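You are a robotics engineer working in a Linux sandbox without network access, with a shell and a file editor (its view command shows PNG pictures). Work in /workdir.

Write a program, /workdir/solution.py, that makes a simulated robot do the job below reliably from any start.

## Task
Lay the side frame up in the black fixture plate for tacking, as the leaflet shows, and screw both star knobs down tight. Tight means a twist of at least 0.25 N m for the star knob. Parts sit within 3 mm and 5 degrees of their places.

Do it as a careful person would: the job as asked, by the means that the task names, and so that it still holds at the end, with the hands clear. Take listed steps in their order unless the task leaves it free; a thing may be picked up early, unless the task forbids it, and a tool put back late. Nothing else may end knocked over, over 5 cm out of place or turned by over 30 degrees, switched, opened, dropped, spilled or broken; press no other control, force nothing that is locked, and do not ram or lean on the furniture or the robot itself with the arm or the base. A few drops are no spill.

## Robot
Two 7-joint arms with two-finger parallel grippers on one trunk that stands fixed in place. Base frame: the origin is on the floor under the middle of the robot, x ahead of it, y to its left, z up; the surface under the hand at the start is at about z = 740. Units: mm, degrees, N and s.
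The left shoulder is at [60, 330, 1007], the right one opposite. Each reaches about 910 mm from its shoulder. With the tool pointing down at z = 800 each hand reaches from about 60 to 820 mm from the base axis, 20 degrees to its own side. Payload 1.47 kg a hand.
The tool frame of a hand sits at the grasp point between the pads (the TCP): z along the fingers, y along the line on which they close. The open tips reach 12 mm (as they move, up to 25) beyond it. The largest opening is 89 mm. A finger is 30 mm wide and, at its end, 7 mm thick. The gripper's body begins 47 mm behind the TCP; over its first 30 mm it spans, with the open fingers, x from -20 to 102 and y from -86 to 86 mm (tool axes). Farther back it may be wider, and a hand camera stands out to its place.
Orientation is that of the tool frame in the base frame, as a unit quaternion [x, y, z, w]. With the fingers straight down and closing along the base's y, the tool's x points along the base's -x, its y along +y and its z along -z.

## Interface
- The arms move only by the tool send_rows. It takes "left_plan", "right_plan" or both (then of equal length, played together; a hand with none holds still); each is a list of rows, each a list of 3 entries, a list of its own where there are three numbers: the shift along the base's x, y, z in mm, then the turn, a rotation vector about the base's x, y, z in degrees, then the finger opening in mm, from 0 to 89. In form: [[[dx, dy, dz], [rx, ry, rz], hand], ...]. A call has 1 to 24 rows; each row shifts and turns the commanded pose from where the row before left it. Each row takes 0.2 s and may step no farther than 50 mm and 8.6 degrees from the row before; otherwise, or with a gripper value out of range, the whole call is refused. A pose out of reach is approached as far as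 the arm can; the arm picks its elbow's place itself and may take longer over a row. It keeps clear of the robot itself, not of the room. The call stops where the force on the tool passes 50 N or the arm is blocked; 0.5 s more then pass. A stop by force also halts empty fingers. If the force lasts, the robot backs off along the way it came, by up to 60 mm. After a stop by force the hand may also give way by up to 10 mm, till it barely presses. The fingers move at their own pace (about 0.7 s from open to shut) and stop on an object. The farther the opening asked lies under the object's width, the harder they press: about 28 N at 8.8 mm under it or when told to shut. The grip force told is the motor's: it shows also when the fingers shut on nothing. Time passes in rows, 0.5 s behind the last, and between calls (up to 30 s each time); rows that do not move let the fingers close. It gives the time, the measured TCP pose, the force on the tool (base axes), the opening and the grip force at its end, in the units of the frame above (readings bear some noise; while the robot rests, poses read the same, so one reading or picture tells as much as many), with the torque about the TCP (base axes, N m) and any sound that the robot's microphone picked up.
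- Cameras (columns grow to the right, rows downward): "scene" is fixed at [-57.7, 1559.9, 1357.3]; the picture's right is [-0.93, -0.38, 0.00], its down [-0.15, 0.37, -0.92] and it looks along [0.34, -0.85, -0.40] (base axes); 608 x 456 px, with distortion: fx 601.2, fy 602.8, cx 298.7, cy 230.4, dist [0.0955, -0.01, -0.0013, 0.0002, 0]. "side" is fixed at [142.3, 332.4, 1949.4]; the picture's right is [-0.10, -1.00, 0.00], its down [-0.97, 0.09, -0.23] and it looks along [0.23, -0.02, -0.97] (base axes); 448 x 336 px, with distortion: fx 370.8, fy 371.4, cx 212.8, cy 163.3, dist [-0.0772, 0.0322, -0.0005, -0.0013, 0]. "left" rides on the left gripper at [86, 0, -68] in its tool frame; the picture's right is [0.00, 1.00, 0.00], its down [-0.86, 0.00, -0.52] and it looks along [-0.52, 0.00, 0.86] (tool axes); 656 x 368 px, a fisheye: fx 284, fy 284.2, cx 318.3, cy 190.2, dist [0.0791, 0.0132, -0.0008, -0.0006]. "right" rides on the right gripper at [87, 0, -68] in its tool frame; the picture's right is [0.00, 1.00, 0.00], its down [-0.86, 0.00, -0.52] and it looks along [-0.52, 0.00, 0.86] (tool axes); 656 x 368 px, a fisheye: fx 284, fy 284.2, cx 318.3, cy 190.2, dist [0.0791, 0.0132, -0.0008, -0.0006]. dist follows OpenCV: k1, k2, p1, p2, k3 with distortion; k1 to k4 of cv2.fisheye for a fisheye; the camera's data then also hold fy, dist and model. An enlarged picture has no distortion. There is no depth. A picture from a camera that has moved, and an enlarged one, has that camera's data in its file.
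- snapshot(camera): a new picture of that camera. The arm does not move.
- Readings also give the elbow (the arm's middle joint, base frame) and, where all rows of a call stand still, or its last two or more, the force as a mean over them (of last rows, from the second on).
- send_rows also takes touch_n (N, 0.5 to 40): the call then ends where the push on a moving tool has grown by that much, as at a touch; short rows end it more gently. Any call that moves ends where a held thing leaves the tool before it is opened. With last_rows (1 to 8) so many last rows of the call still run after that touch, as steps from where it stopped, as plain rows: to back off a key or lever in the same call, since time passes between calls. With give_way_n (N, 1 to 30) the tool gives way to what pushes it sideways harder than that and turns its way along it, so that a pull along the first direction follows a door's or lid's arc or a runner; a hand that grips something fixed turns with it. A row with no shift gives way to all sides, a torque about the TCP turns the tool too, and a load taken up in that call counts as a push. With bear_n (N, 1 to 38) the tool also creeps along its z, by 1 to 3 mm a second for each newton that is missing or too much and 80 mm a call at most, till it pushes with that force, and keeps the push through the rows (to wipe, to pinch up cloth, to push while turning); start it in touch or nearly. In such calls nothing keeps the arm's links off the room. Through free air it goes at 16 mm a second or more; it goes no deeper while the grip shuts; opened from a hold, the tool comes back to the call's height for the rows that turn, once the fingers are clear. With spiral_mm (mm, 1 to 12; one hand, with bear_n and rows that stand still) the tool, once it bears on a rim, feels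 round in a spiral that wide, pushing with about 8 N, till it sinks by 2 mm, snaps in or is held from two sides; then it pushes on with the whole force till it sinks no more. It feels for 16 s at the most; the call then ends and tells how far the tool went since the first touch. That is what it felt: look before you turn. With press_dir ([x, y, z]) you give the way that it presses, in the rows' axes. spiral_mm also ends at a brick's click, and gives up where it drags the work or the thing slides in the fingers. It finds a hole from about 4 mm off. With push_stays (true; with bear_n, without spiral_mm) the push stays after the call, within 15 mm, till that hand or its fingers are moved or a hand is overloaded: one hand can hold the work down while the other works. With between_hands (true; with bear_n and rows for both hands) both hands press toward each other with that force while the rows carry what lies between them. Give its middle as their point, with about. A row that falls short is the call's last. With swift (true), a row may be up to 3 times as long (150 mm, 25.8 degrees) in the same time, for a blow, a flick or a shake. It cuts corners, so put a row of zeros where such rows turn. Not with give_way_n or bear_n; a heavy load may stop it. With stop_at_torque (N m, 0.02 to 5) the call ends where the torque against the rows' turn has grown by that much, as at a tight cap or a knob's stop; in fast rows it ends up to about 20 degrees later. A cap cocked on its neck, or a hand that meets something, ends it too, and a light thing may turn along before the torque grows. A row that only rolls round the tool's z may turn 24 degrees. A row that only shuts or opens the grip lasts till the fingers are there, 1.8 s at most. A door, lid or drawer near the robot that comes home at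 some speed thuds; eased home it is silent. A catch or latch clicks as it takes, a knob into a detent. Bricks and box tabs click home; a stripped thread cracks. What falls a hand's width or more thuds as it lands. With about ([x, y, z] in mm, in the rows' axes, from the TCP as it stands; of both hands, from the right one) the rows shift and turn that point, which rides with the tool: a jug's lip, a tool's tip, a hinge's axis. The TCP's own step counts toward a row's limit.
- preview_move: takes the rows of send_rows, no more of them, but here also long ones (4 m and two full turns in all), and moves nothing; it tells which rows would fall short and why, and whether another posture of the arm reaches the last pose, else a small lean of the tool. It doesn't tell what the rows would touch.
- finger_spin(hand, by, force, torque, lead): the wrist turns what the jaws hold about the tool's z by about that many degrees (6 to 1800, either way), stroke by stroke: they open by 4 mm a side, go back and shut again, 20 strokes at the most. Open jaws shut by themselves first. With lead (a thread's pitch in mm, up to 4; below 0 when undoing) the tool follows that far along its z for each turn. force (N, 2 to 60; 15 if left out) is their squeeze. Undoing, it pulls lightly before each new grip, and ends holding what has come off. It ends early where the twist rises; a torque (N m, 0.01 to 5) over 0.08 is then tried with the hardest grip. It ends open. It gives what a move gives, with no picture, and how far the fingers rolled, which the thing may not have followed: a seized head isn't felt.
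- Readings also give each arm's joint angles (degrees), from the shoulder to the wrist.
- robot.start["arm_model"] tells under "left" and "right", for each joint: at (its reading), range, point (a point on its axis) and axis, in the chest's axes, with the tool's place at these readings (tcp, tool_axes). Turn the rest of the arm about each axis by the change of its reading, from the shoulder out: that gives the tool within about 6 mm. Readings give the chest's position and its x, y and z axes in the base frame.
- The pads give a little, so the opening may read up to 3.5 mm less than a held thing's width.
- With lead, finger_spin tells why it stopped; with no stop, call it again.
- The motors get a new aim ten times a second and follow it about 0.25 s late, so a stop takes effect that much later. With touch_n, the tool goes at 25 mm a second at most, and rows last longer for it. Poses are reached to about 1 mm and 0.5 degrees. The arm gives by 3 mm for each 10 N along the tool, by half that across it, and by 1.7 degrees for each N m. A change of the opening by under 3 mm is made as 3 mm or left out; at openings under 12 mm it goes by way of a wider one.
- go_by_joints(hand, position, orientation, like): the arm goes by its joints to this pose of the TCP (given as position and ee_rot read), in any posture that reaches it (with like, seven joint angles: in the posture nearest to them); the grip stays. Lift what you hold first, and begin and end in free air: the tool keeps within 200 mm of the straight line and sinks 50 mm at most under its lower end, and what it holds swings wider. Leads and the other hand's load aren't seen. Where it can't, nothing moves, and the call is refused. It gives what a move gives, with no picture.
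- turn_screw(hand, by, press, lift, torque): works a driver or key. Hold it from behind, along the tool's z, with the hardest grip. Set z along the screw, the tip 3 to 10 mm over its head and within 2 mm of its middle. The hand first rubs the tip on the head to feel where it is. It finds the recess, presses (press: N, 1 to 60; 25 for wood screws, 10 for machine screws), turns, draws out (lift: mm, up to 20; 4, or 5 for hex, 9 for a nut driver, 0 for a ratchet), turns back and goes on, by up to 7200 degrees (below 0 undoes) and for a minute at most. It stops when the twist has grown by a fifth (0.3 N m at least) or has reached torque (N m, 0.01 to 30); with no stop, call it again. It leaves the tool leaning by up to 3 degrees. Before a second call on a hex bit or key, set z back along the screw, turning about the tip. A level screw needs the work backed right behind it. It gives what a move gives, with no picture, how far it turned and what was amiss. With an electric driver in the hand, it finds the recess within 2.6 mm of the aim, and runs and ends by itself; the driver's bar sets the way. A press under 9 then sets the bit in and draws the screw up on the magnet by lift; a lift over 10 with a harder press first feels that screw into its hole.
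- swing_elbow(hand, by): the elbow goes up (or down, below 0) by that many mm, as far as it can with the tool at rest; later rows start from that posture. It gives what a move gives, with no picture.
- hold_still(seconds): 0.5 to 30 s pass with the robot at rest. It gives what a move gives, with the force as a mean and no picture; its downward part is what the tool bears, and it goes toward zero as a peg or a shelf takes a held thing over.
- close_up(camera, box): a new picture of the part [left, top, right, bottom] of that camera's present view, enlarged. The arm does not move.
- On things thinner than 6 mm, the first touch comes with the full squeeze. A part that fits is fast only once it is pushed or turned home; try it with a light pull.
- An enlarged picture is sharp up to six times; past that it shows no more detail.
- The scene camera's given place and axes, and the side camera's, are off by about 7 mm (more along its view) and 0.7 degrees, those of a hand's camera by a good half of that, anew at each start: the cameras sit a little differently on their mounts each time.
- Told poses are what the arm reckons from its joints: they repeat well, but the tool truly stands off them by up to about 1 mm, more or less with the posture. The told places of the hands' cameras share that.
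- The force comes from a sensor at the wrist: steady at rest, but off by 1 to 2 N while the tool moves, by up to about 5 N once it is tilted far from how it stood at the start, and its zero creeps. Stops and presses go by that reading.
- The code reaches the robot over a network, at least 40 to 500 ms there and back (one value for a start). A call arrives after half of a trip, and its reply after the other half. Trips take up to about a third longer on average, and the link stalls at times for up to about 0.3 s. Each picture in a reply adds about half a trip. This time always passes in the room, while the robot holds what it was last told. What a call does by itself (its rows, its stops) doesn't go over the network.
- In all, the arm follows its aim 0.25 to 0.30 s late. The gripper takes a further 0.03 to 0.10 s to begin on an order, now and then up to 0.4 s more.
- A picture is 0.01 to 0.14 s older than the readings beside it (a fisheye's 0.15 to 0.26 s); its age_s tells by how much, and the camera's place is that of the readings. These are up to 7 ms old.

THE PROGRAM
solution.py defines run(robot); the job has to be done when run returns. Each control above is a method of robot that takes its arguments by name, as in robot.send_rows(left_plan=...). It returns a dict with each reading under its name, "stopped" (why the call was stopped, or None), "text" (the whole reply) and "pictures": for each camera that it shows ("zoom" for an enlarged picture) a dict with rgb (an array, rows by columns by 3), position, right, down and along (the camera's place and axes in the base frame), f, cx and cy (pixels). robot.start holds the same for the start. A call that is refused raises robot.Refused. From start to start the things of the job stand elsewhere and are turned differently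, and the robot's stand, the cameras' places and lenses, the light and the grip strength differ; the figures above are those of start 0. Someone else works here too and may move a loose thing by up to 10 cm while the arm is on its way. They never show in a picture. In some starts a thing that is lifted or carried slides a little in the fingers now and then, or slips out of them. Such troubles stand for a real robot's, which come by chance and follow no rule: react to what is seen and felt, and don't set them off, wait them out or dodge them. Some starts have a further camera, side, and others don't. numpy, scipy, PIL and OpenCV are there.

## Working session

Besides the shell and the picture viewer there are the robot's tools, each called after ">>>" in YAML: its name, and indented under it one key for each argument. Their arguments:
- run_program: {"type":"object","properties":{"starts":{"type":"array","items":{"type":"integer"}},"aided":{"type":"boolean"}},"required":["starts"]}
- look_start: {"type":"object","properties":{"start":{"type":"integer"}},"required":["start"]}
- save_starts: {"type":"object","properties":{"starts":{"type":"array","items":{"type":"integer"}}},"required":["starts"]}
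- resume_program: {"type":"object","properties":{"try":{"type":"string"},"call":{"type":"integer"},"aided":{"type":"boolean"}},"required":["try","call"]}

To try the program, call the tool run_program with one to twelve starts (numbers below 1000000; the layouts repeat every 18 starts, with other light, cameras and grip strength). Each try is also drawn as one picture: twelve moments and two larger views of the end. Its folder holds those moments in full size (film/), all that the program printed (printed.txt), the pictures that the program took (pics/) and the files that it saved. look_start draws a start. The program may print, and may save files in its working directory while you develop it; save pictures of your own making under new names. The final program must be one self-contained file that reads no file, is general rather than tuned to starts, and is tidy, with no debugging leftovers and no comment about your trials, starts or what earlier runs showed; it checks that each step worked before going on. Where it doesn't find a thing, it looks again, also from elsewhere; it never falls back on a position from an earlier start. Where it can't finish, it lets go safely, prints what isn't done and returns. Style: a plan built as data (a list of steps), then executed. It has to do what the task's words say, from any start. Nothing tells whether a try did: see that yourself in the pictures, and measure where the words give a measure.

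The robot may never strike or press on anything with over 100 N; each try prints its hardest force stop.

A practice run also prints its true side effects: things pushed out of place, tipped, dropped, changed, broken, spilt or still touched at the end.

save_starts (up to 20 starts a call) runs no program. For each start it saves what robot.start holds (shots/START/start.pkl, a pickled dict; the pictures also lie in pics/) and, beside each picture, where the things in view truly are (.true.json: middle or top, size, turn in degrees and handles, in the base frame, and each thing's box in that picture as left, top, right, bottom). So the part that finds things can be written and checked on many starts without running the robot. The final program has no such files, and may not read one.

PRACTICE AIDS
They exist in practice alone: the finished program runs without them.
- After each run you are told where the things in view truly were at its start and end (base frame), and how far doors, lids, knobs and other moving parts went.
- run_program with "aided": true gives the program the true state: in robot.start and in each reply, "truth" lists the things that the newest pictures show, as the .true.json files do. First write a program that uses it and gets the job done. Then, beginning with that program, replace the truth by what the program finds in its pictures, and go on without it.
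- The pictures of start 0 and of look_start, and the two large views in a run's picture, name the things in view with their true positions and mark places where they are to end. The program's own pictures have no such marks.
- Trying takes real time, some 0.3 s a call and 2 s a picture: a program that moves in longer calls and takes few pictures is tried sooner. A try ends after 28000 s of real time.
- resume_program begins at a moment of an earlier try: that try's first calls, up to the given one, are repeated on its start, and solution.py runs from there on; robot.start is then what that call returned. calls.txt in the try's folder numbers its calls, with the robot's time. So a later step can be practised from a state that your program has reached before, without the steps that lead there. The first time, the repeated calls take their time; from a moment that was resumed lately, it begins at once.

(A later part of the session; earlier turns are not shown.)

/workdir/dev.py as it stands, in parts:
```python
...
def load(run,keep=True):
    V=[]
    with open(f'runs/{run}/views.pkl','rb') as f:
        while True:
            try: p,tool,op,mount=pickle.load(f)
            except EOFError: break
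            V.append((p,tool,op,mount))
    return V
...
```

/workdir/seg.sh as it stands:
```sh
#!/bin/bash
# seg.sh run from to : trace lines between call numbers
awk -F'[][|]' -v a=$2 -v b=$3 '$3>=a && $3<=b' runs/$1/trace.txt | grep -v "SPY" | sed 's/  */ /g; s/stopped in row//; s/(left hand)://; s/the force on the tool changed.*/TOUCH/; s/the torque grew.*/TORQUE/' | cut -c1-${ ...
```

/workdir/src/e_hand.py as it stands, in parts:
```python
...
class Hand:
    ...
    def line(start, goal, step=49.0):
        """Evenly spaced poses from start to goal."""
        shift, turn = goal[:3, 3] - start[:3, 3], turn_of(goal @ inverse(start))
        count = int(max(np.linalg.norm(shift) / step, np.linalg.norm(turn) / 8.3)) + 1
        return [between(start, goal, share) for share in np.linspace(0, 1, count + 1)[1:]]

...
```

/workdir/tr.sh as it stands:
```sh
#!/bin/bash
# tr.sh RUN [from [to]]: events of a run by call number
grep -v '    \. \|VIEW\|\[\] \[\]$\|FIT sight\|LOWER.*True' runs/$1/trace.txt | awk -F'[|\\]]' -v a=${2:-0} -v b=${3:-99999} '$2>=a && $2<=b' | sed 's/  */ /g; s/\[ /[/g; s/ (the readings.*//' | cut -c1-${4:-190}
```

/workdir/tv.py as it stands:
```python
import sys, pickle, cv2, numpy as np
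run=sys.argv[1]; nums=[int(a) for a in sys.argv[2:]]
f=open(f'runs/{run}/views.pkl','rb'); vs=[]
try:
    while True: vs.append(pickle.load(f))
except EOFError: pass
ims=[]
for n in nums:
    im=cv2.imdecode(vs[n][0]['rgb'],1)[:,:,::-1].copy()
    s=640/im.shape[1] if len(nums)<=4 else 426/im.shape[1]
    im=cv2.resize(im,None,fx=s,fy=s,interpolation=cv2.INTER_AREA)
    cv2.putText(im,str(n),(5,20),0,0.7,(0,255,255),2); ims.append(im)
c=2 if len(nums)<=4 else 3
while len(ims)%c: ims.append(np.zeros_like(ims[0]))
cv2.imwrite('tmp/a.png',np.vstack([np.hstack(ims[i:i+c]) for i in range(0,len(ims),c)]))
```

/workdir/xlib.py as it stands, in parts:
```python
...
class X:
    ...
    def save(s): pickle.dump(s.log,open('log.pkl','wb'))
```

View /workdir/tmp/a.png

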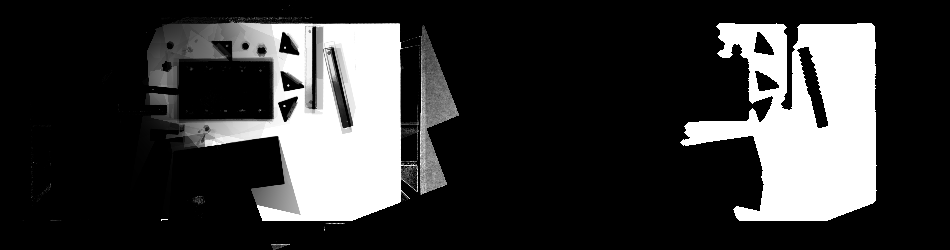

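>>> save_starts:
  starts: [53,63,64,65,66,67,68,69,70,71,72,73,74,75,76,77,78,79,80,81]

```text
shots/53: start.pkl, pics/000_scene.true.json, pics/000_right.true.json, pics/000_left.true.json, pics/000_side.true.json
shots/63: start.pkl, pics/000_scene.true.json, pics/000_right.true.json, pics/000_left.true.json, pics/000_side.true.json
shots/64: start.pkl, pics/000_scene.true.json, pics/000_right.true.json, pics/000_left.true.json, pics/000_side.true.json
shots/65: start.pkl, pics/000_scene.true.json, pics/000_right.true.json, pics/000_left.true.json, pics/000_side.true.json
shots/66: start.pkl, pics/000_scene.true.json, pics/000_right.true.json, pics/000_left.true.json, pics/000_side.true.json
shots/67: start.pkl, pics/000_scene.true.json, pics/000_right.true.json, pics/000_left.true.json, pics/000_side.true.json
shots/68: start.pkl, pics/000_scene.true.json, pics/000_right.true.json, pics/000_left.true.json, pics/000_side.true.json
shots/69: start.pkl, pics/000_scene.true.json, pics/000_right.true.json, pics/000_left.true.json, pics/000_side.true.json
shots/70: start.pkl, pics/000_scene.true.json, pics/000_right.true.json, pics/000_left.true.json, pics/000_side.true.json
shots/71: start.pkl, pics/000_scene.true.json, pics/000_right.true.json, pics/000_left.true.json, pics/000_side.true.json
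shots/72: start.pkl, pics/000_scene.true.json, pics/000_right.true.json, pics/000_left.true.json, pics/000_side.true.json
shots/73: start.pkl, pics/000_scene.true.json, pics/000_right.true.json, pics/000_left.true.json, pics/000_side.true.json
shots/74: start.pkl, pics/000_scene.true.json, pics/000_right.true.json, pics/000_left.true.json, pics/000_side.true.json
shots/75: start.pkl, pics/000_scene.true.json, pics/000_right.true.json, pics/000_left.true.json, pics/000_side.true.json
shots/76: start.pkl, pics/000_scene.true.json, pics/000_right.true.json, pics/000_left.true.json, pics/000_side.true.json
shots/77: start.pkl, pics/000_scene.true.json, pics/000_right.true.json, pics/000_left.true.json, pics/000_side.true.json
shots/78: start.pkl, pics/000_scene.true.json, pics/000_right.true.json, pics/000_left.true.json, pics/000_side.true.json
shots/79: start.pkl, pics/000_scene.true.json, pics/000_right.true.json, pics/000_left.true.json, pics/000_side.true.json
shots/80: start.pkl, pics/000_scene.true.json, pics/000_right.true.json, pics/000_left.true.json, pics/000_side.true.json
shots/81: start.pkl, pics/000_scene.true.json, pics/000_right.true.json, pics/000_left.true.json, pics/000_side.true.json
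```

>>> save_starts:
  starts: [82,83,84,85,86,87,88,89,90,91,92,93,94,95,96,97,98,99,54,56]

```text
shots/82: start.pkl, pics/000_scene.true.json, pics/000_right.true.json, pics/000_left.true.json, pics/000_side.true.json
shots/83: start.pkl, pics/000_scene.true.json, pics/000_right.true.json, pics/000_left.true.json, pics/000_side.true.json
shots/84: start.pkl, pics/000_scene.true.json, pics/000_right.true.json, pics/000_left.true.json, pics/000_side.true.json
shots/85: start.pkl, pics/000_scene.true.json, pics/000_right.true.json, pics/000_left.true.json, pics/000_side.true.json
shots/86: start.pkl, pics/000_scene.true.json, pics/000_right.true.json, pics/000_left.true.json, pics/000_side.true.json
shots/87: start.pkl, pics/000_scene.true.json, pics/000_right.true.json, pics/000_left.true.json, pics/000_side.true.json
shots/88: start.pkl, pics/000_scene.true.json, pics/000_right.true.json, pics/000_left.true.json, pics/000_side.true.json
shots/89: start.pkl, pics/000_scene.true.json, pics/000_right.true.json, pics/000_left.true.json, pics/000_side.true.json
shots/90: start.pkl, pics/000_scene.true.json, pics/000_right.true.json, pics/000_left.true.json, pics/000_side.true.json
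shots/91: start.pkl, pics/000_scene.true.json, pics/000_right.true.json, pics/000_left.true.json, pics/000_side.true.json
shots/92: start.pkl, pics/000_scene.true.json, pics/000_right.true.json, pics/000_left.true.json, pics/000_side.true.json
shots/93: start.pkl, pics/000_scene.true.json, pics/000_right.true.json, pics/000_left.true.json, pics/000_side.true.json
shots/94: start.pkl, pics/000_scene.true.json, pics/000_right.true.json, pics/000_left.true.json, pics/000_side.true.json
shots/95: start.pkl, pics/000_scene.true.json, pics/000_right.true.json, pics/000_left.true.json, pics/000_side.true.json
shots/96: start.pkl, pics/000_scene.true.json, pics/000_right.true.json, pics/000_left.true.json, pics/000_side.true.json
shots/97: start.pkl, pics/000_scene.true.json, pics/000_right.true.json, pics/000_left.true.json, pics/000_side.true.json
shots/98: start.pkl, pics/000_scene.true.json, pics/000_right.true.json, pics/000_left.true.json, pics/000_side.true.json
shots/99: start.pkl, pics/000_scene.true.json, pics/000_right.true.json, pics/000_left.true.json, pics/000_side.true.json
shots/54: start.pkl, pics/000_scene.true.json, pics/000_right.true.json, pics/000_left.true.json, pics/000_side.true.json
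shots/56: start.pkl, pics/000_scene.true.json, pics/000_right.true.json, pics/000_left.true.json, pics/000_side.true.json
```

```bash
cd /workdir && ls shots | tr '\n' ' '; ls shots/53 shots/53/pics
```

```text
0 1 10 11 12 13 14 15 16 17 2 3 4 5 53 54 56 6 63 64 65 66 67 68 69 7 70 71 72 73 74 75 76 77 78 79 8 80 81 82 83 84 85 86 87 88 89 9 90 91 92 93 94 95 96 97 98 99 shots/53:
pics
start.pkl

shots/53/pics:
000_left.json
000_left.png
000_left.true.json
000_right.json
000_right.png
000_right.true.json
000_scene.json
000_scene.png
000_scene.true.json
000_side.json
000_side.png
000_side.true.json
```

```bash
cd /workdir && cat > t33.py <<'EOF'
import pickle,glob,json,cv2,numpy as np,os
np.set_printoptions(precision=2,suppress=True,linewidth=170)
def proj(p,pts):
    R=np.array([p['right'],p['down'],p['along']]); l=(np.array(pts,float)-p['position'])@R.T
    K=np.array([[p['f'],0,p['cx']],[0,p.get('fy',p['f']),p['cy']],[0,0,1]])
    px=cv2.fisheye.distortPoints((l[:,:2]/l[:,2:])[None],K,np.array(p['dist'],float)[:4])[0]
    return px,l[:,2]>50
def col(p,pts):
    px,ok=proj(p,pts); h,w=p['rgb'].shape[:2]; px=np.round(px).astype(int)
    ok&=(px[:,0]>5)&(px[:,0]<w-5)&(px[:,1]>5)&(px[:,1]<h-130)
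    im=cv2.GaussianBlur(p['rgb'].astype(np.float32),(0,0),0.8)+6
    return im[px[ok,1],px[ok,0]]
def ch(c): c=np.log(c); return np.stack([c[...,0]-c[...,1],c[...,2]-c[...,1]],-1)
rows=[]
for s in sorted(map(int,os.listdir('shots'))):
    st=pickle.load(open(f'shots/{s}/start.pkl','rb'))
    for side in ('left','right'):
        p=st['pictures'][side]; tr=json.load(open(f'shots/{s}/pics/000_{side}.true.json'))
        if isinstance(tr,dict): tr=tr.get('things',tr)
        b=col(p,[(x,y,740) for x in range(210,600,10) for y in range(-450,780,10)])
        c=ch(b); b=b[(c[:,0]<-0.05)&(b[:,1]>45)&(c[:,1]<0)]
        m=[]
        for t in tr:
            if 'rail' in t['name'] or 'tube' in t['name']:
                m.append(col(p,[np.add(t['centre'],[0,0,20])]))
        m=np.vstack(m) if m else np.zeros((0,3)); m=m[(m.max(axis=1)<250)&(m[:,1]>90)]
        mm=np.median(m,axis=0) if len(m) else np.full(3,np.nan)
        bb=np.median(b,axis=0) if len(b) else np.full(3,np.nan)
        rows.append([s,side=='right',len(b),bb[1],*ch(bb),len(m),mm[1],*ch(mm)])
rows=np.array(rows); np.save('tmp/col.npy',rows)
r=rows[np.argsort(rows[:,4])]
print('start right n G r b | n G r b'); print(r[:6]); print(r[-14:])
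for k in (3,4,5,7,8,9): print(k,np.nanpercentile(rows[:,k],[0,5,25,50,75,95,100]))
im=np.full((700,700,3),255,np.uint8); P=lambda r,b:(int(450+700*r),int(300-700*b))
for v in np.arange(-.6,.4,.1): cv2.line(im,P(v,-.6),P(v,.5),(220,220,220)); cv2.line(im,P(-.7,v),P(.4,v),(220,220,220))
cv2.line(im,P(0,-.6),P(0,.5),0); cv2.line(im,P(-.7,0),P(.4,0),0)
for x in rows:
    if np.isfinite(x[4]): cv2.circle(im,P(x[4],x[5]),3,(0,160,0),-1)
    if np.isfinite(x[8]): cv2.circle(im,P(x[8],x[9]),3,(200,0,0),-1); cv2.line(im,P(x[4],x[5]),P(x[8],x[9]),(200,200,160))
cv2.imwrite('tmp/a.png',im)
EOF
python t33.py
```

```text
start right n G r b | n G r b
[[   7.      1.   2094.    127.13   -0.37   -0.17    2.    232.2    -0.07    0.01]
 [  65.      0.   1652.     82.93   -0.36   -0.14    2.    150.     -0.05   -0.02]
 [  92.      0.   2401.    127.52   -0.36   -0.14    2.    180.     -0.05   -0.03]
 [   0.      0.   2131.    112.08   -0.36   -0.11    4.    193.27   -0.07    0.  ]
 [  92.      1.   2031.    142.12   -0.36   -0.14    1.    236.73   -0.06    0.  ]
 [  63.      0.   3218.    110.13   -0.34   -0.16    5.    223.89   -0.05    0.  ]]
[[   4.      1.   2199.    105.42   -0.23   -0.26    4.    169.13    0.01   -0.06]
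 [  17.      1.   1126.    110.36   -0.23   -0.24    3.    200.39    0.02   -0.05]
 [  11.      1.   2121.    103.15   -0.23   -0.22    3.    202.6     0.01   -0.02]
 [  66.      0.   2532.    152.23   -0.23   -0.27    3.    193.      0.01   -0.08]
 [   4.      0.   2263.    118.23   -0.22   -0.24    5.    193.52    0.03   -0.05]
 [   9.      1.   1942.    153.09   -0.22   -0.25    1.    243.89    0.01   -0.05]
 [  73.      0.   2807.    142.22   -0.22   -0.23    2.    197.84    0.05   -0.1 ]
 [  96.      1.   1570.    119.36   -0.21   -0.28    0.       nan     nan     nan]
 [   3.      0.   2363.    110.38   -0.21   -0.2     5.    189.87    0.02   -0.02]
 [  79.      0.   2856.     96.55   -0.21   -0.23    5.    183.09    0.04   -0.03]
 [  96.      0.   2428.    106.58   -0.2    -0.27    5.    213.35    0.06   -0.06]
 [  94.      1.   2135.    138.62   -0.2    -0.28    4.    206.47    0.04   -0.08]
 [  67.      0.   2261.    104.66   -0.2    -0.25    5.    216.67    0.06   -0.06]
 [  53.      1.   1221.    109.25   -0.16   -0.26    2.    182.81    0.08   -0.07]]
3 [ 75.4   89.69 105.99 116.09 127.01 152.44 171.39]
4 [-0.37 -0.34 -0.31 -0.29 -0.25 -0.21 -0.16]
5 [-0.28 -0.27 -0.22 -0.2  -0.16 -0.12 -0.09]
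7 [128.59 148.26 184.61 202.79 221.44 239.96 246.33]
8 [-0.08 -0.06 -0.03 -0.01  0.01  0.04  0.08]
9 [-0.1  -0.08 -0.04 -0.02 -0.01  0.01  0.04]
```

View /workdir/tmp/a.png

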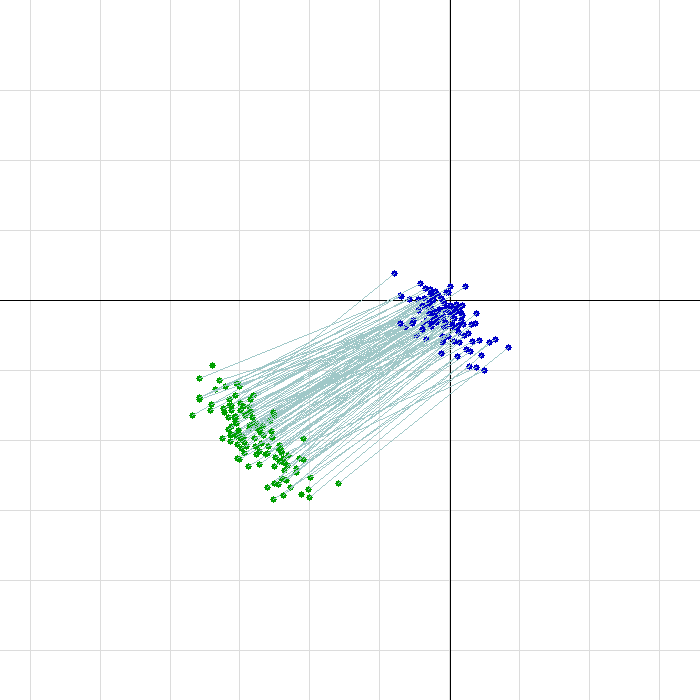

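```bash
cd /workdir && ./tr.sh 025_start39 0 330 170 | grep -v "FIND\|SPOT" | sed -n 14,60p; grep -n "STEP pin (-80, -140)\|STEP rail (80" runs/025_start39/trace.txt
```

```text
[210|102] FIT refit PIN view 23 d [1.95 -0.82 0. 0. 0. 0. ] sup [0.81 1. ]
[210|102] MOVE pin left direct 5.1 pick [700.3 38.7 805.9 150. 15. ] 21 put [632.6 111.1 812.9 150. 15. ] 21
[213|104] FIT refit PIN view 24 d [0.16 -0.12 0. 0. 0. 0. ] sup [0.69 1. ]
[245|120] STEP pin (-80, 140)
[253|122] FIT refit PIN view 26 d [1.41 -0.74 0. 0. 0. 0. ] sup [0.86 1. ]
[253|122] MOVE pin left direct 9.3 pick [621.4 -218.3 807. 135. 27. ] 21 put [471.6 386.6 814. -135. 27. ] 21
[257|124] FIT refit PIN view 27 d [0.3 0.02 0. 0. 0. 0. ] sup [0.69 1. ]
[283|135] INJECTED at seat pin [472.4 386.9 852.2 -135.4 27.3]
[283|135] TROUBLE the pin was dropped over its seat for a test
[289|139] MOVE pin left ASIDE 0.1 pick [474.9 389.8 809.8 -165. 0. ] 21 put [-0. 0. 62.8 -0. 0. ] 0.0
[292|141] FIT refit PIN view 29 d [0.29 0.07 0. 0. 0. 0. ] sup [0.58 1. ]
[315|154] STEP pin (-80, -140)
[325|158] FIT refit PIN view 31 d [1.63 -0.73 0. 0. 0. 0. ] sup [0.89 1. ]
[325|158] MOVE pin left direct 12.9 pick [761.3 -115.5 806.8 150. 38. ] 21 put [468.7 109.8 813.8 -180. 38. ] 21
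[328|160] FIT refit PIN view 32 d [0.27 0.05 0. 0. 0. 0. ] sup [0.78 1. ]
[361|176] STEP rail (80, 0)
[374|180] FIT refit RAIL view 34 d [0.11 0.36 0. 0. 0. 0.14] sup [0.77 1. ]
[374|180] MOVE rail left direct 0.6 pick [538.5 731.2 782. -170.2 0. ] 51 put [634.8 249.8 815. 90. 0. ] 51
[378|182] FIT refit RAIL view 35 d [-0.21 -0.09 0. 0. 0. -0.14] sup [0.95 0.63]
[420|201] STEP rail (-80, 0)
[430|205] FIT refit RAIL view 37 d [0.26 -0.13 0. 0. 0. 0.16] sup [0.78 1. ]
[430|205] MOVE rail left direct 0.6 pick [504.2 609.8 782. 179.9 0. ] 51 put [474.8 249.8 815. 90. 0. ] 51
[433|207] FIT refit RAIL view 38 d [-0.21 -0.27 0. 0. 0. 0.07] sup [0.87 0.63]
[473|225] STEP cross tube (0, 140)
[486|229] FIT refit TUBE view 40 d [1.41 -0. 0. 0. 0. -0.15] sup [0.94 1. ]
[486|229] MOVE cross tube left direct 5.9 pick [367.7 -16. 784. -180. 0. ] 51 put [554.8 389.8 817. -180. 0. ] 51
[490|231] FIT refit TUBE view 41 d [0.11 0.11 0. 0. 0. 0.17] sup [0.9 1. ]
[528|249] STEP cross tube (0, 0)
[538|253] FIT refit TUBE view 43 d [0.8 -1.57 0. 0. 0. 0.27] sup [0.96 1. ]
[538|253] MOVE cross tube left direct 8.3 pick [502.7 -139.9 784. -177.8 0. ] 51 put [590.8 249.8 817. -180. 0. ] 51
[542|255] FIT refit TUBE view 44 d [0.23 -0.29 0. 0. 0. -0.24] sup [0.88 1. ]
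[565|266] INJECTED at seat cross tube [590.8 250.8 869.4 -179.7 0.4]
[565|266] TROUBLE the cross tube was dropped over its seat for a test
[577|273] TROUBLE the cross tube is not in its place
[615|291] ANY cross tube [51, 52, 53, 54] spot [554.77 249.8 790. ] sure 0.53 mid [574.41 248.99 817.07] z [-0.4 -0.01 0.92] truth short cross tube [573.0, 249.0, 815.0] 
[615|291] ANY cross tube [51, 52, 53, 54] spot [554.77 249.8 790. ] sure 0.49 mid [571.8 248.36 816.29] z [-0.35 0.03 0.93] truth short cross tube [573.0, 249.0, 815.0] 2
[615|291] MOVE cross tube left ASIDE 21.0 pick [573.2 248.7 837. 179.7 3.4] 51 put [530.9 603.4 778.8 -150. 20. ] 51
[669|307] FIT refit TUBE view 55 d [2.3 0.19 -0. 0. 0. 0.14] sup [0.92 1. ]
[669|307] MOVE cross tube left direct 6.1 pick [502.5 586.7 786.6 -149.9 12. ] 51 put [530.9 249.8 819.6 -180. 12. ] 51
[672|309] FIT refit TUBE view 56 d [-0.32 0.41 0. 0. 0. 0.13] sup [0.9 1. ]
[695|321] FIT measure_slide TUBE view 57 d [-0. 0. 7.63 -0. 0. 0. ] sup [0.45 0.81]
[695|321] LOWER cross tube False off [-1.4 -0.54 52.21 -0.1 -0.07 0.12]
[697|322] BEARS [-0.08 -0.07 0. ]
[706|328] FIT measure_slide TUBE view 58 d [-0. 0. -3.9 0. -0. 0. ] sup [0.15 0.86]
[706|328] LOWER cross tube False off [-0.78 -0.4 33.92 -0.23 0.17 0.02]
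[708|329] BEARS [-0.17 -0.12 0. ]
195:[315|154] STEP pin (-80, -140)
223:[361|176] STEP rail (80, 0)
```

```bash
cd /workdir && ./seg.sh 025_start39 166 176 190 | grep -v VIEW; ./seg.sh 025_start39 216 225 190 | grep -v VIEW; python tv.py 025_start39 33 39 45 46
```

```text
[339|166] . l [ 761.7 -116.2 807.4 150.1 38.2] J [33 67 -1 56 -3 19 6] F [0.4, 0.3, -0.8] M [-0.09, 0.0, -0.02] gap 21.3 
[341|167] . l [ 761.8 -115.7 806.6 150. 38.1] J [33 67 -1 56 -3 19 6] F [0.2, -0.1, -0.7] M [-0.03, -0.02, 0.02] gap 9.6 
[342|168] . l [ 761.5 -115.6 835.7 150. 38.1] J [33 63 -1 58 -3 21 6] F [0.4, -0.3, -1.7] M [-0.01, -0.02, 0.02] gap 9.6 
[346|169] . l [ 468.8 110.3 871.6 -179.8 37.9] J [130 24 -94 154 -2 -2 45] F [0.4, -0.1, -1.7] M [0.02, -0.02, 0.04] gap 9.6 
[349|170] . l [468.9 109.5 841.5 179.6 37.9] J [117 26 -81 154 -3 -8 47] F [0.2, 0.3, -1.2] M [-0.03, 0.0, -0.01] gap 9.6 
[353|171] . l [468.9 109.8 813.9 179.6 37.9] J [107 29 -70 154 -3 -13 50] F [0.4, 1.3, -0.2] M [0.04, 0.04, 0.02] gap 9.6  17  TOUCH
[353|171] LOWER pin True off [ 0.26 0.03 0.29 -0. -0.08 -0.36]
[355|172] . l [469. 109.3 814.1 179.6 37.9] J [107 29 -70 154 -3 -13 50] F [0.3, 0.1, -0.5] M [-0.03, -0.01, 0.01] gap 20.7 
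[357|173] . l [469.5 109.4 874.9 179.6 37.9] J [131 24 -95 154 -1 -2 43] F [0.4, -0.3, -1.0] M [0.02, -0.03, 0.05] gap 20.7 
[360|174] . l [454.1 109.4 872.2 179.9 20. ] J [ 142 12 -108 145 1 22 34] F [0.3, -0.1, -0.2] M [0.0, 0.04, 0.02] gap 20.7 
[361|175] . l [454.1 109.5 872.3 179.9 20. ] J [ 142 12 -108 145 1 22 34] F [0.4, -0.3, -0.4] M [0.03, 0.04, 0.03] gap 88.8 
[361|176] FIT sight PIN view 33 d [-0.07 -0.52 0. 0. 0. 0. ] sup [0.61 1. ]
[361|176] STEP rail (80, 0)
[454|216] . l [474.4 249. 882.8 89.8 0.4] J [-10 -3 21 135 1 48 -80] F [0.0, -0.6, -3.9] M [0.08, 0.0, 0.02] gap 39.9 
[456|217] . l [474.8 250.4 882.6 89.9 0.3] J [-10 -3 21 135 2 48 -80] F [0.0, -0.6, -3.6] M [0.09, 0.01, 0.02] gap 39.9 
[457|218] . l [474.8 250.3 882.6 89.9 0.3] J [-10 -3 21 135 2 48 -80] F [0.1, -0.5, -3.9] M [0.08, 0.02, 0.02] gap 39.9 
[463|219] . l [475.2 249.8 835. 89.8 0.3] J [-10 4 20 137 -2 40 -78] F [0.1, -0.5, -3.8] M [0.08, 0.01, 0.02] gap 39.9 
[466|220] . l [474.7 250.3 815.2 89.9 0.4] J [ -9 6 20 138 -4 36 -76] F [0.3, -0.3, -3.4] M [0.06, 0.03, 0.02] gap 39.9  13  TOUCH
[466|220] LOWER rail True off [ 0.85 -0.17 0. -0.32 -0.16 -0.08]
[468|221] . l [474.7 250.3 815.4 89.9 0.3] J [ -9 6 20 138 -4 36 -76] F [-0.2, -0.3, 0.0] M [0.05, -0.02, 0.02] gap 50.7 
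[470|222] . l [474.5 249.3 850.2 89.9 0.3] J [ -9 1 20 137 -1 42 -78] F [0.2, -0.3, -0.1] M [0.05, 0.03, 0.01] gap 50.7 
[472|223] . l [475.2 254.8 994.1 89.8 20.2] J [ -12 -11 11 126 24 68 -101] F [-0.5, -0.7, -0.4] M [0.08, -0.07, 0.05] gap 50.7 
[473|224] . l [474.9 254.8 993.6 89.8 20.2] J [ -12 -11 11 126 24 68 -101] F [-0.3, -0.6, -0.4] M [0.06, -0.03, 0.03] gap 88.8 
[473|225] FIT sight RAIL view 39 d [-0.18 -0.06 0. 0. 0. -0.1 ] sup [0.74 1. ]
[473|225] STEP cross tube (0, 140)
```

View /workdir/tmp/a.png

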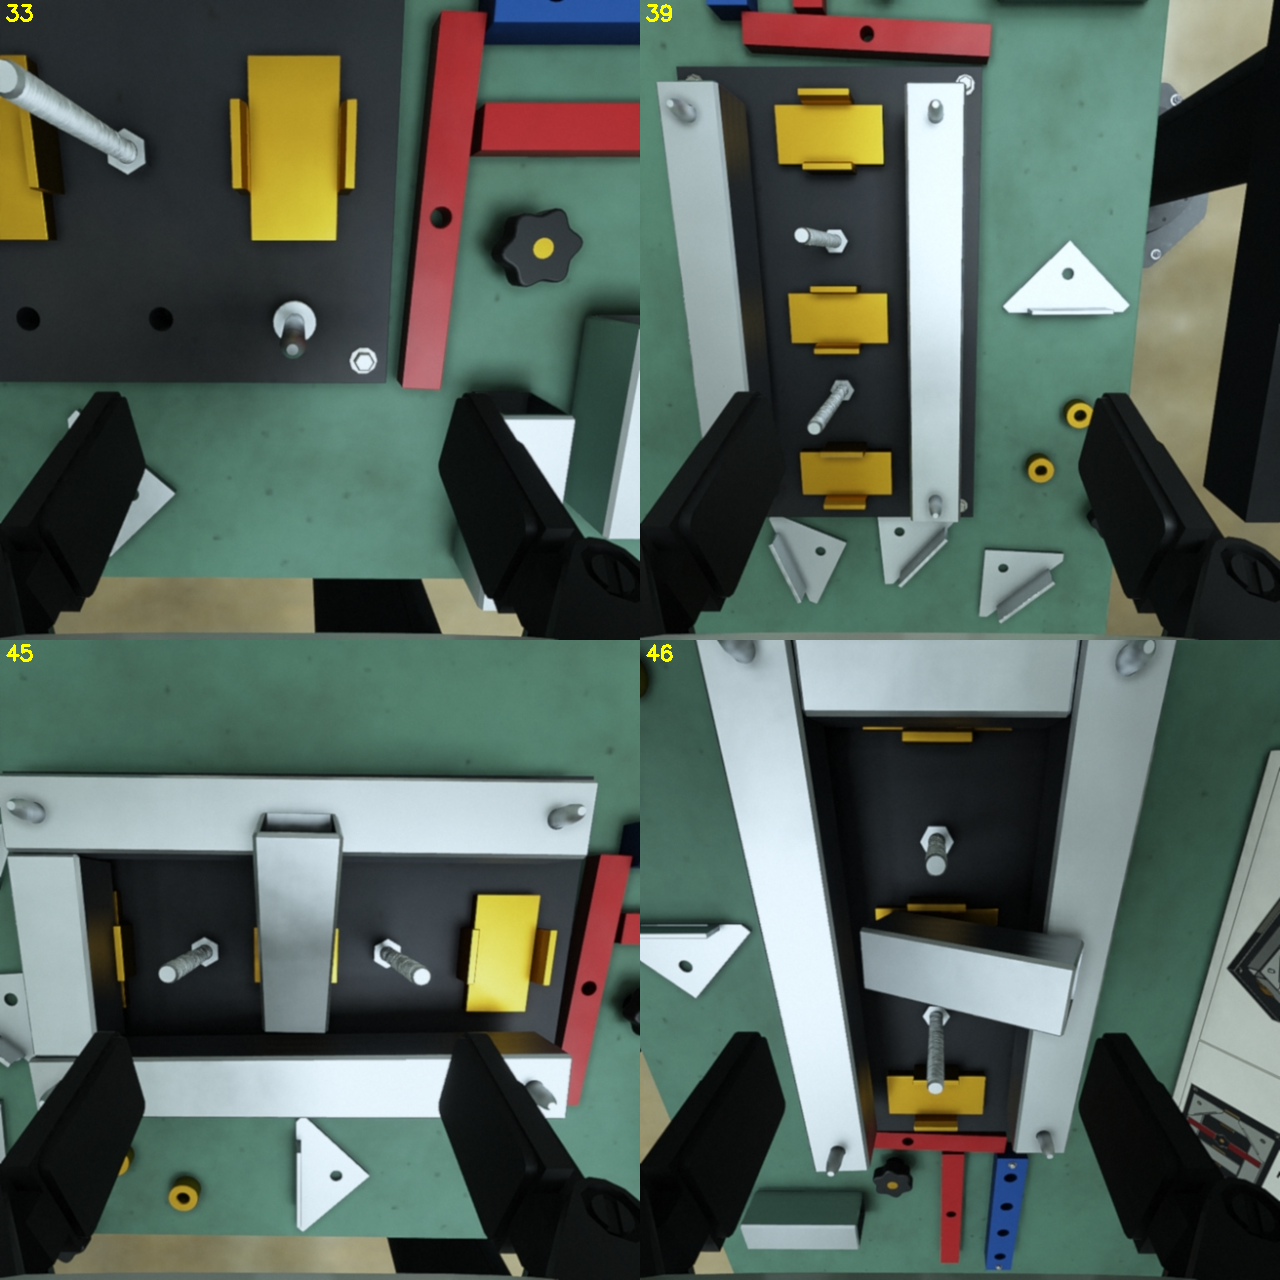

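```bash
cd /workdir && ./seg.sh 025_start39 291 304 190 | grep -v "VIEW\|FIND\|ANY"; ./seg.sh 025_start39 315 322 190 | grep -v VIEW; ./tr.sh 025_start39 330 500 150 | grep -v "FIND\|SPOT" | head -40; python tv.py 025_start39 51 57 58 59
```

```text
[615|291] MOVE cross tube left ASIDE 21.0 pick [573.2 248.7 837. 179.7 3.4] 51 put [ 530.9 603.4 778.8 -150. 20. ] 51
[635|292] . l [572.3 248.2 896.3 179.6 3.7] J [ 9 11 1 116 -2 49 10] F [-0.6, -0.2, 0.0] M [0.03, -0.08, 0.03] gap 88.8 
[636|293] . l [573.4 248. 898.5 179.6 3.8] J [ 9 11 1 116 -2 50 10] F [-0.2, -0.4, -0.2] M [0.06, -0.03, 0.02] gap 88.8 
[638|294] . l [573.6 248. 898.4 179.6 3.4] J [ 9 12 1 115 -2 50 10] F [-0.3, -0.4, -0.2] M [0.07, -0.05, 0.02] gap 50.7 
[642|295] . l [ 573.2 247.9 837.7 -179.9 3.6] J [ 12 17 -2 119 0 40 10] F [-0.1, -0.7, -0.1] M [0.11, -0.01, 0.03] gap 50.7 
[643|296] . l [ 573.1 248.1 837.7 -179.9 3.6] J [ 12 17 -2 119 0 40 10] F [-0.2, -0.5, -0.1] M [0.08, -0.03, 0.02] gap 50.7 
[644|297] . l [573.3 249. 837.6 179.6 3.4] J [ 12 17 -2 119 -1 41 10] F [-0.3, -0.7, -0.2] M [0.11, -0.04, 0.02] gap 50.7 
[646|298] . l [573.2 248.9 837.6 179.7 3.4] J [ 12 17 -2 119 -1 41 10] F [0.0, -0.5, -0.1] M [0.06, -0.02, 0.03] gap 39.9 
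[648|299] . l [573.4 249.1 865.7 179.6 3.4] J [ 12 14 -2 117 -1 45 10] F [-0.3, -0.5, -1.9] M [0.08, -0.05, 0.02] gap 39.9 
[653|300] . l [ 531.3 602.9 814.5 -150.1 19.9] J [-19 41 -15 83 10 77 -6] F [-0.6, -0.7, -1.1] M [0.12, -0.11, 0.0] gap 39.9 
[657|301] . l [ 532. 603.8 780.3 -150. 20.1] J [-19 44 -15 84 10 74 -6] F [-0.3, -0.8, -0.9] M [0.13, -0.09, -0.01] gap 39.9  15  TOUCH
[658|302] . l [ 532. 603.8 780.4 -150. 20.1] J [-19 44 -15 84 10 74 -6] F [-0.5, -0.8, 0.0] M [0.1, -0.08, 0.0] gap 50.4 
[660|303] . l [ 530.7 603.3 821.3 -150. 20.1] J [-19 41 -15 83 9 78 -6] F [-0.6, -0.9, 0.4] M [0.14, -0.1, -0.01] gap 50.4 
[662|304] . l [ 530.8 603.3 821.1 -150. 20.1] J [-19 41 -15 83 9 78 -6] F [-0.7, -0.7, 0.3] M [0.1, -0.1, 0.0] gap 50.4 
[684|315] . l [ 503.6 586.5 786.1 -149.9 12. ] J [-18 20 -11 130 11 19 -8] F [-0.3, -0.6, -0.2] M [0.08, -0.05, 0.03] gap 50.4 
[685|316] . l [ 503.5 586.5 786. -149.8 12. ] J [-18 20 -11 130 11 19 -8] F [-0.6, -0.8, -0.4] M [0.14, -0.08, 0.04] gap 39.9 
[687|317] . l [ 502.8 586.4 800.9 -149.8 11.9] J [-17 17 -12 130 9 21 -7] F [0.0, -0.5, -1.6] M [0.07, 0.02, 0.03] gap 39.9 
[692|318] . l [ 531.3 250.3 881.1 -179.9 11.9] J [ 7 1 3 134 -4 33 13] F [-0.3, -0.3, -1.7] M [0.05, -0.02, 0.03] gap 39.9 
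[693|319] . l [ 531.6 249.7 869.9 -180. 11.9] J [ 7 3 3 135 -5 31 14] F [0.2, -0.6, -0.3] M [0.06, 0.02, 0.05] gap 39.9 
[695|320] . l [ 531.8 250.2 868.5 -179.9 11.9] J [ 7 3 3 135 -5 30 14] F [-0.2, -0.5, -1.9] M [0.07, -0.01, 0.04] gap 39.9  4  TOUCH
[695|321] FIT measure_slide TUBE view 57 d [-0. 0. 7.63 -0. 0. 0. ] sup [0.45 0.81]
[695|321] LOWER cross tube False off [-1.4 -0.54 52.21 -0.1 -0.07 0.12]
[697|322] . l [ 532.5 249.6 868.6 -179.8 12. ] J [ 7 3 3 135 -4 30 14] F [0.8, 0.0, 2.3] M [0.0, 0.07, 0.03] gap 39.9 
[697|322] BEARS [-0.08 -0.07 0. ]
[717|335] FIT measure_slide TUBE view 59 d [0. 0. -10.34 0. -0. -0. ] sup [0.08 1. ]
[717|335] LOWER cross tube False off [-1.29 0.4 32.07 -0.11 0.06 0.01]
[719|336] BEARS [-0.19 -0.15 0. ]
[728|343] FIT measure_slide TUBE view 60 d [0. -0. -8.58 -0. 0. -0. ] sup [0.12 0.96]
[728|343] LOWER cross tube False off [0.33 0.02 36.26 -0.09 0.29 0.24]
[730|344] BEARS [-0.1 0.04 0. ]
[732|345] TROUBLE the cross tube did not go home
[738|347] TROUBLE the cross tube slipped out of the fingers
[738|347] DRIVE the cross tube slipped out of the fingers goal [375. 124.4 818.3 90. 12. ] n 23 [30.22 -4.74 0. 152.09 22.24 28.35 -79.02]
[750|354] TROUBLE the cross tube is not in its place
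[792|374] ANY cross tube [67, 68, 69, 70] spot [558.77 249.8 830. ] sure 0.42 mid [540.61 223.18 819.84] z [0.54 -0.09 0.84] truth short cross tube [5
[792|374] ANY cross tube [67, 68, 69, 70] spot [558.77 249.8 830. ] sure 0.41 mid [541.8 222.85 819.09] z [0.42 0.03 0.91] truth short cross tube [542
[830|378] FIT refit TUBE view 71 d [1.7 -0.5 0. 0. 0. -0.69] sup [0.86 1. ]
[830|378] MOVE cross tube left ASIDE 15.2 pick [414.8 -80.3 784. -180. 0. ] 51 put [425. -150. 784. 180. 0.] 51
[834|380] FIT refit TUBE view 72 d [-0.18 -0.12 0. 0. 0. -0.13] sup [0.88 1. ]
[870|392] FIT refit TUBE view 73 d [-0.62 0.95 0. 0. 0. 0.09] sup [0.92 1. ]
[870|392] MOVE cross tube left ASIDE 15.3 pick [425.6 -151. 784. -179.9 0. ] 51 put [425. -75. 784. 180. 0.] 51
[875|394] FIT refit TUBE view 74 d [-0.39 0.13 -0. 0. 0. -0.17] sup [0.89 1. ]
[908|406] FIT refit TUBE view 75 d [-0.33 0.41 0. 0. 0. -0. ] sup [0.96 1. ]
[908|406] MOVE cross tube left ASIDE 15.3 pick [425.3 -75.4 784. 180. 0. ] 51 put [425. -150. 784. 180. 0.] 51
[912|408] FIT refit TUBE view 76 d [-0.21 -0.07 0. 0. 0. -0.01] sup [0.85 1. ]
[952|424] FIT refit TUBE view 77 d [-0.47 0.87 0. 0. 0. 0.34] sup [0.97 1. ]
[952|424] MOVE cross tube left ASIDE 15.3 pick [425.5 -150.9 784. -179.7 0. ] 51 put [425. -75. 784. 180. 0.] 51
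[957|426] FIT refit TUBE view 78 d [-0.34 -0.14 0. 0. 0. -0.08] sup [0.93 1. ]
[991|439] FIT refit TUBE view 79 d [-0.73 0.61 0. 0. 0. 0.41] sup [0.93 1. ]
[991|439] MOVE cross tube left ASIDE 15.3 pick [425.7 -75.6 784. -179.6 0. ] 51 put [425. -150. 784. 180. 0.] 51
[995|441] FIT refit TUBE view 80 d [-0.16 0.1 0. 0. 0. 0.01] sup [0.92 1. ]
[1032|456] FIT refit TUBE view 81 d [-0.45 0.73 0. 0. 0. -0.01] sup [0.86 1. ]
[1032|456] MOVE cross tube left ASIDE 15.3 pick [425.4 -150.7 784. 180. 0. ] 51 put [425. -75. 784. 180. 0.] 51
[1036|458] FIT refit TUBE view 82 d [-0.29 0.01 0. 0. 0. -0.15] sup [0.93 1. ]
[1070|470] FIT refit TUBE view 83 d [0.17 1.27 0. 0. 0. 0.19] sup [0.93 1. ]
[1070|470] MOVE cross tube left ASIDE 15.2 pick [424.8 -76.3 784. -179.8 0. ] 51 put [425. -150. 784. 180. 0.] 51
[1074|472] FIT refit TUBE view 84 d [-0.19 -0.24 0. 0. 0. 0.09] sup [0.92 1. ]
[1108|484] FIT refit TUBE view 85 d [-0.6 0.86 0. 0. 0. -0.11] sup [0.94 1. ]
[1108|484] MOVE cross tube left ASIDE 15.3 pick [425.6 -150.9 784. 179.9 0. ] 51 put [425. -75. 784. 180. 0.] 51
[1112|486] FIT refit TUBE view 86 d [-0.19 0.05 0. 0. 0. 0.03] sup [0.93 1. ]
[1133|495] TROUBLE too many tries at the cross tube (0, 0)
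```

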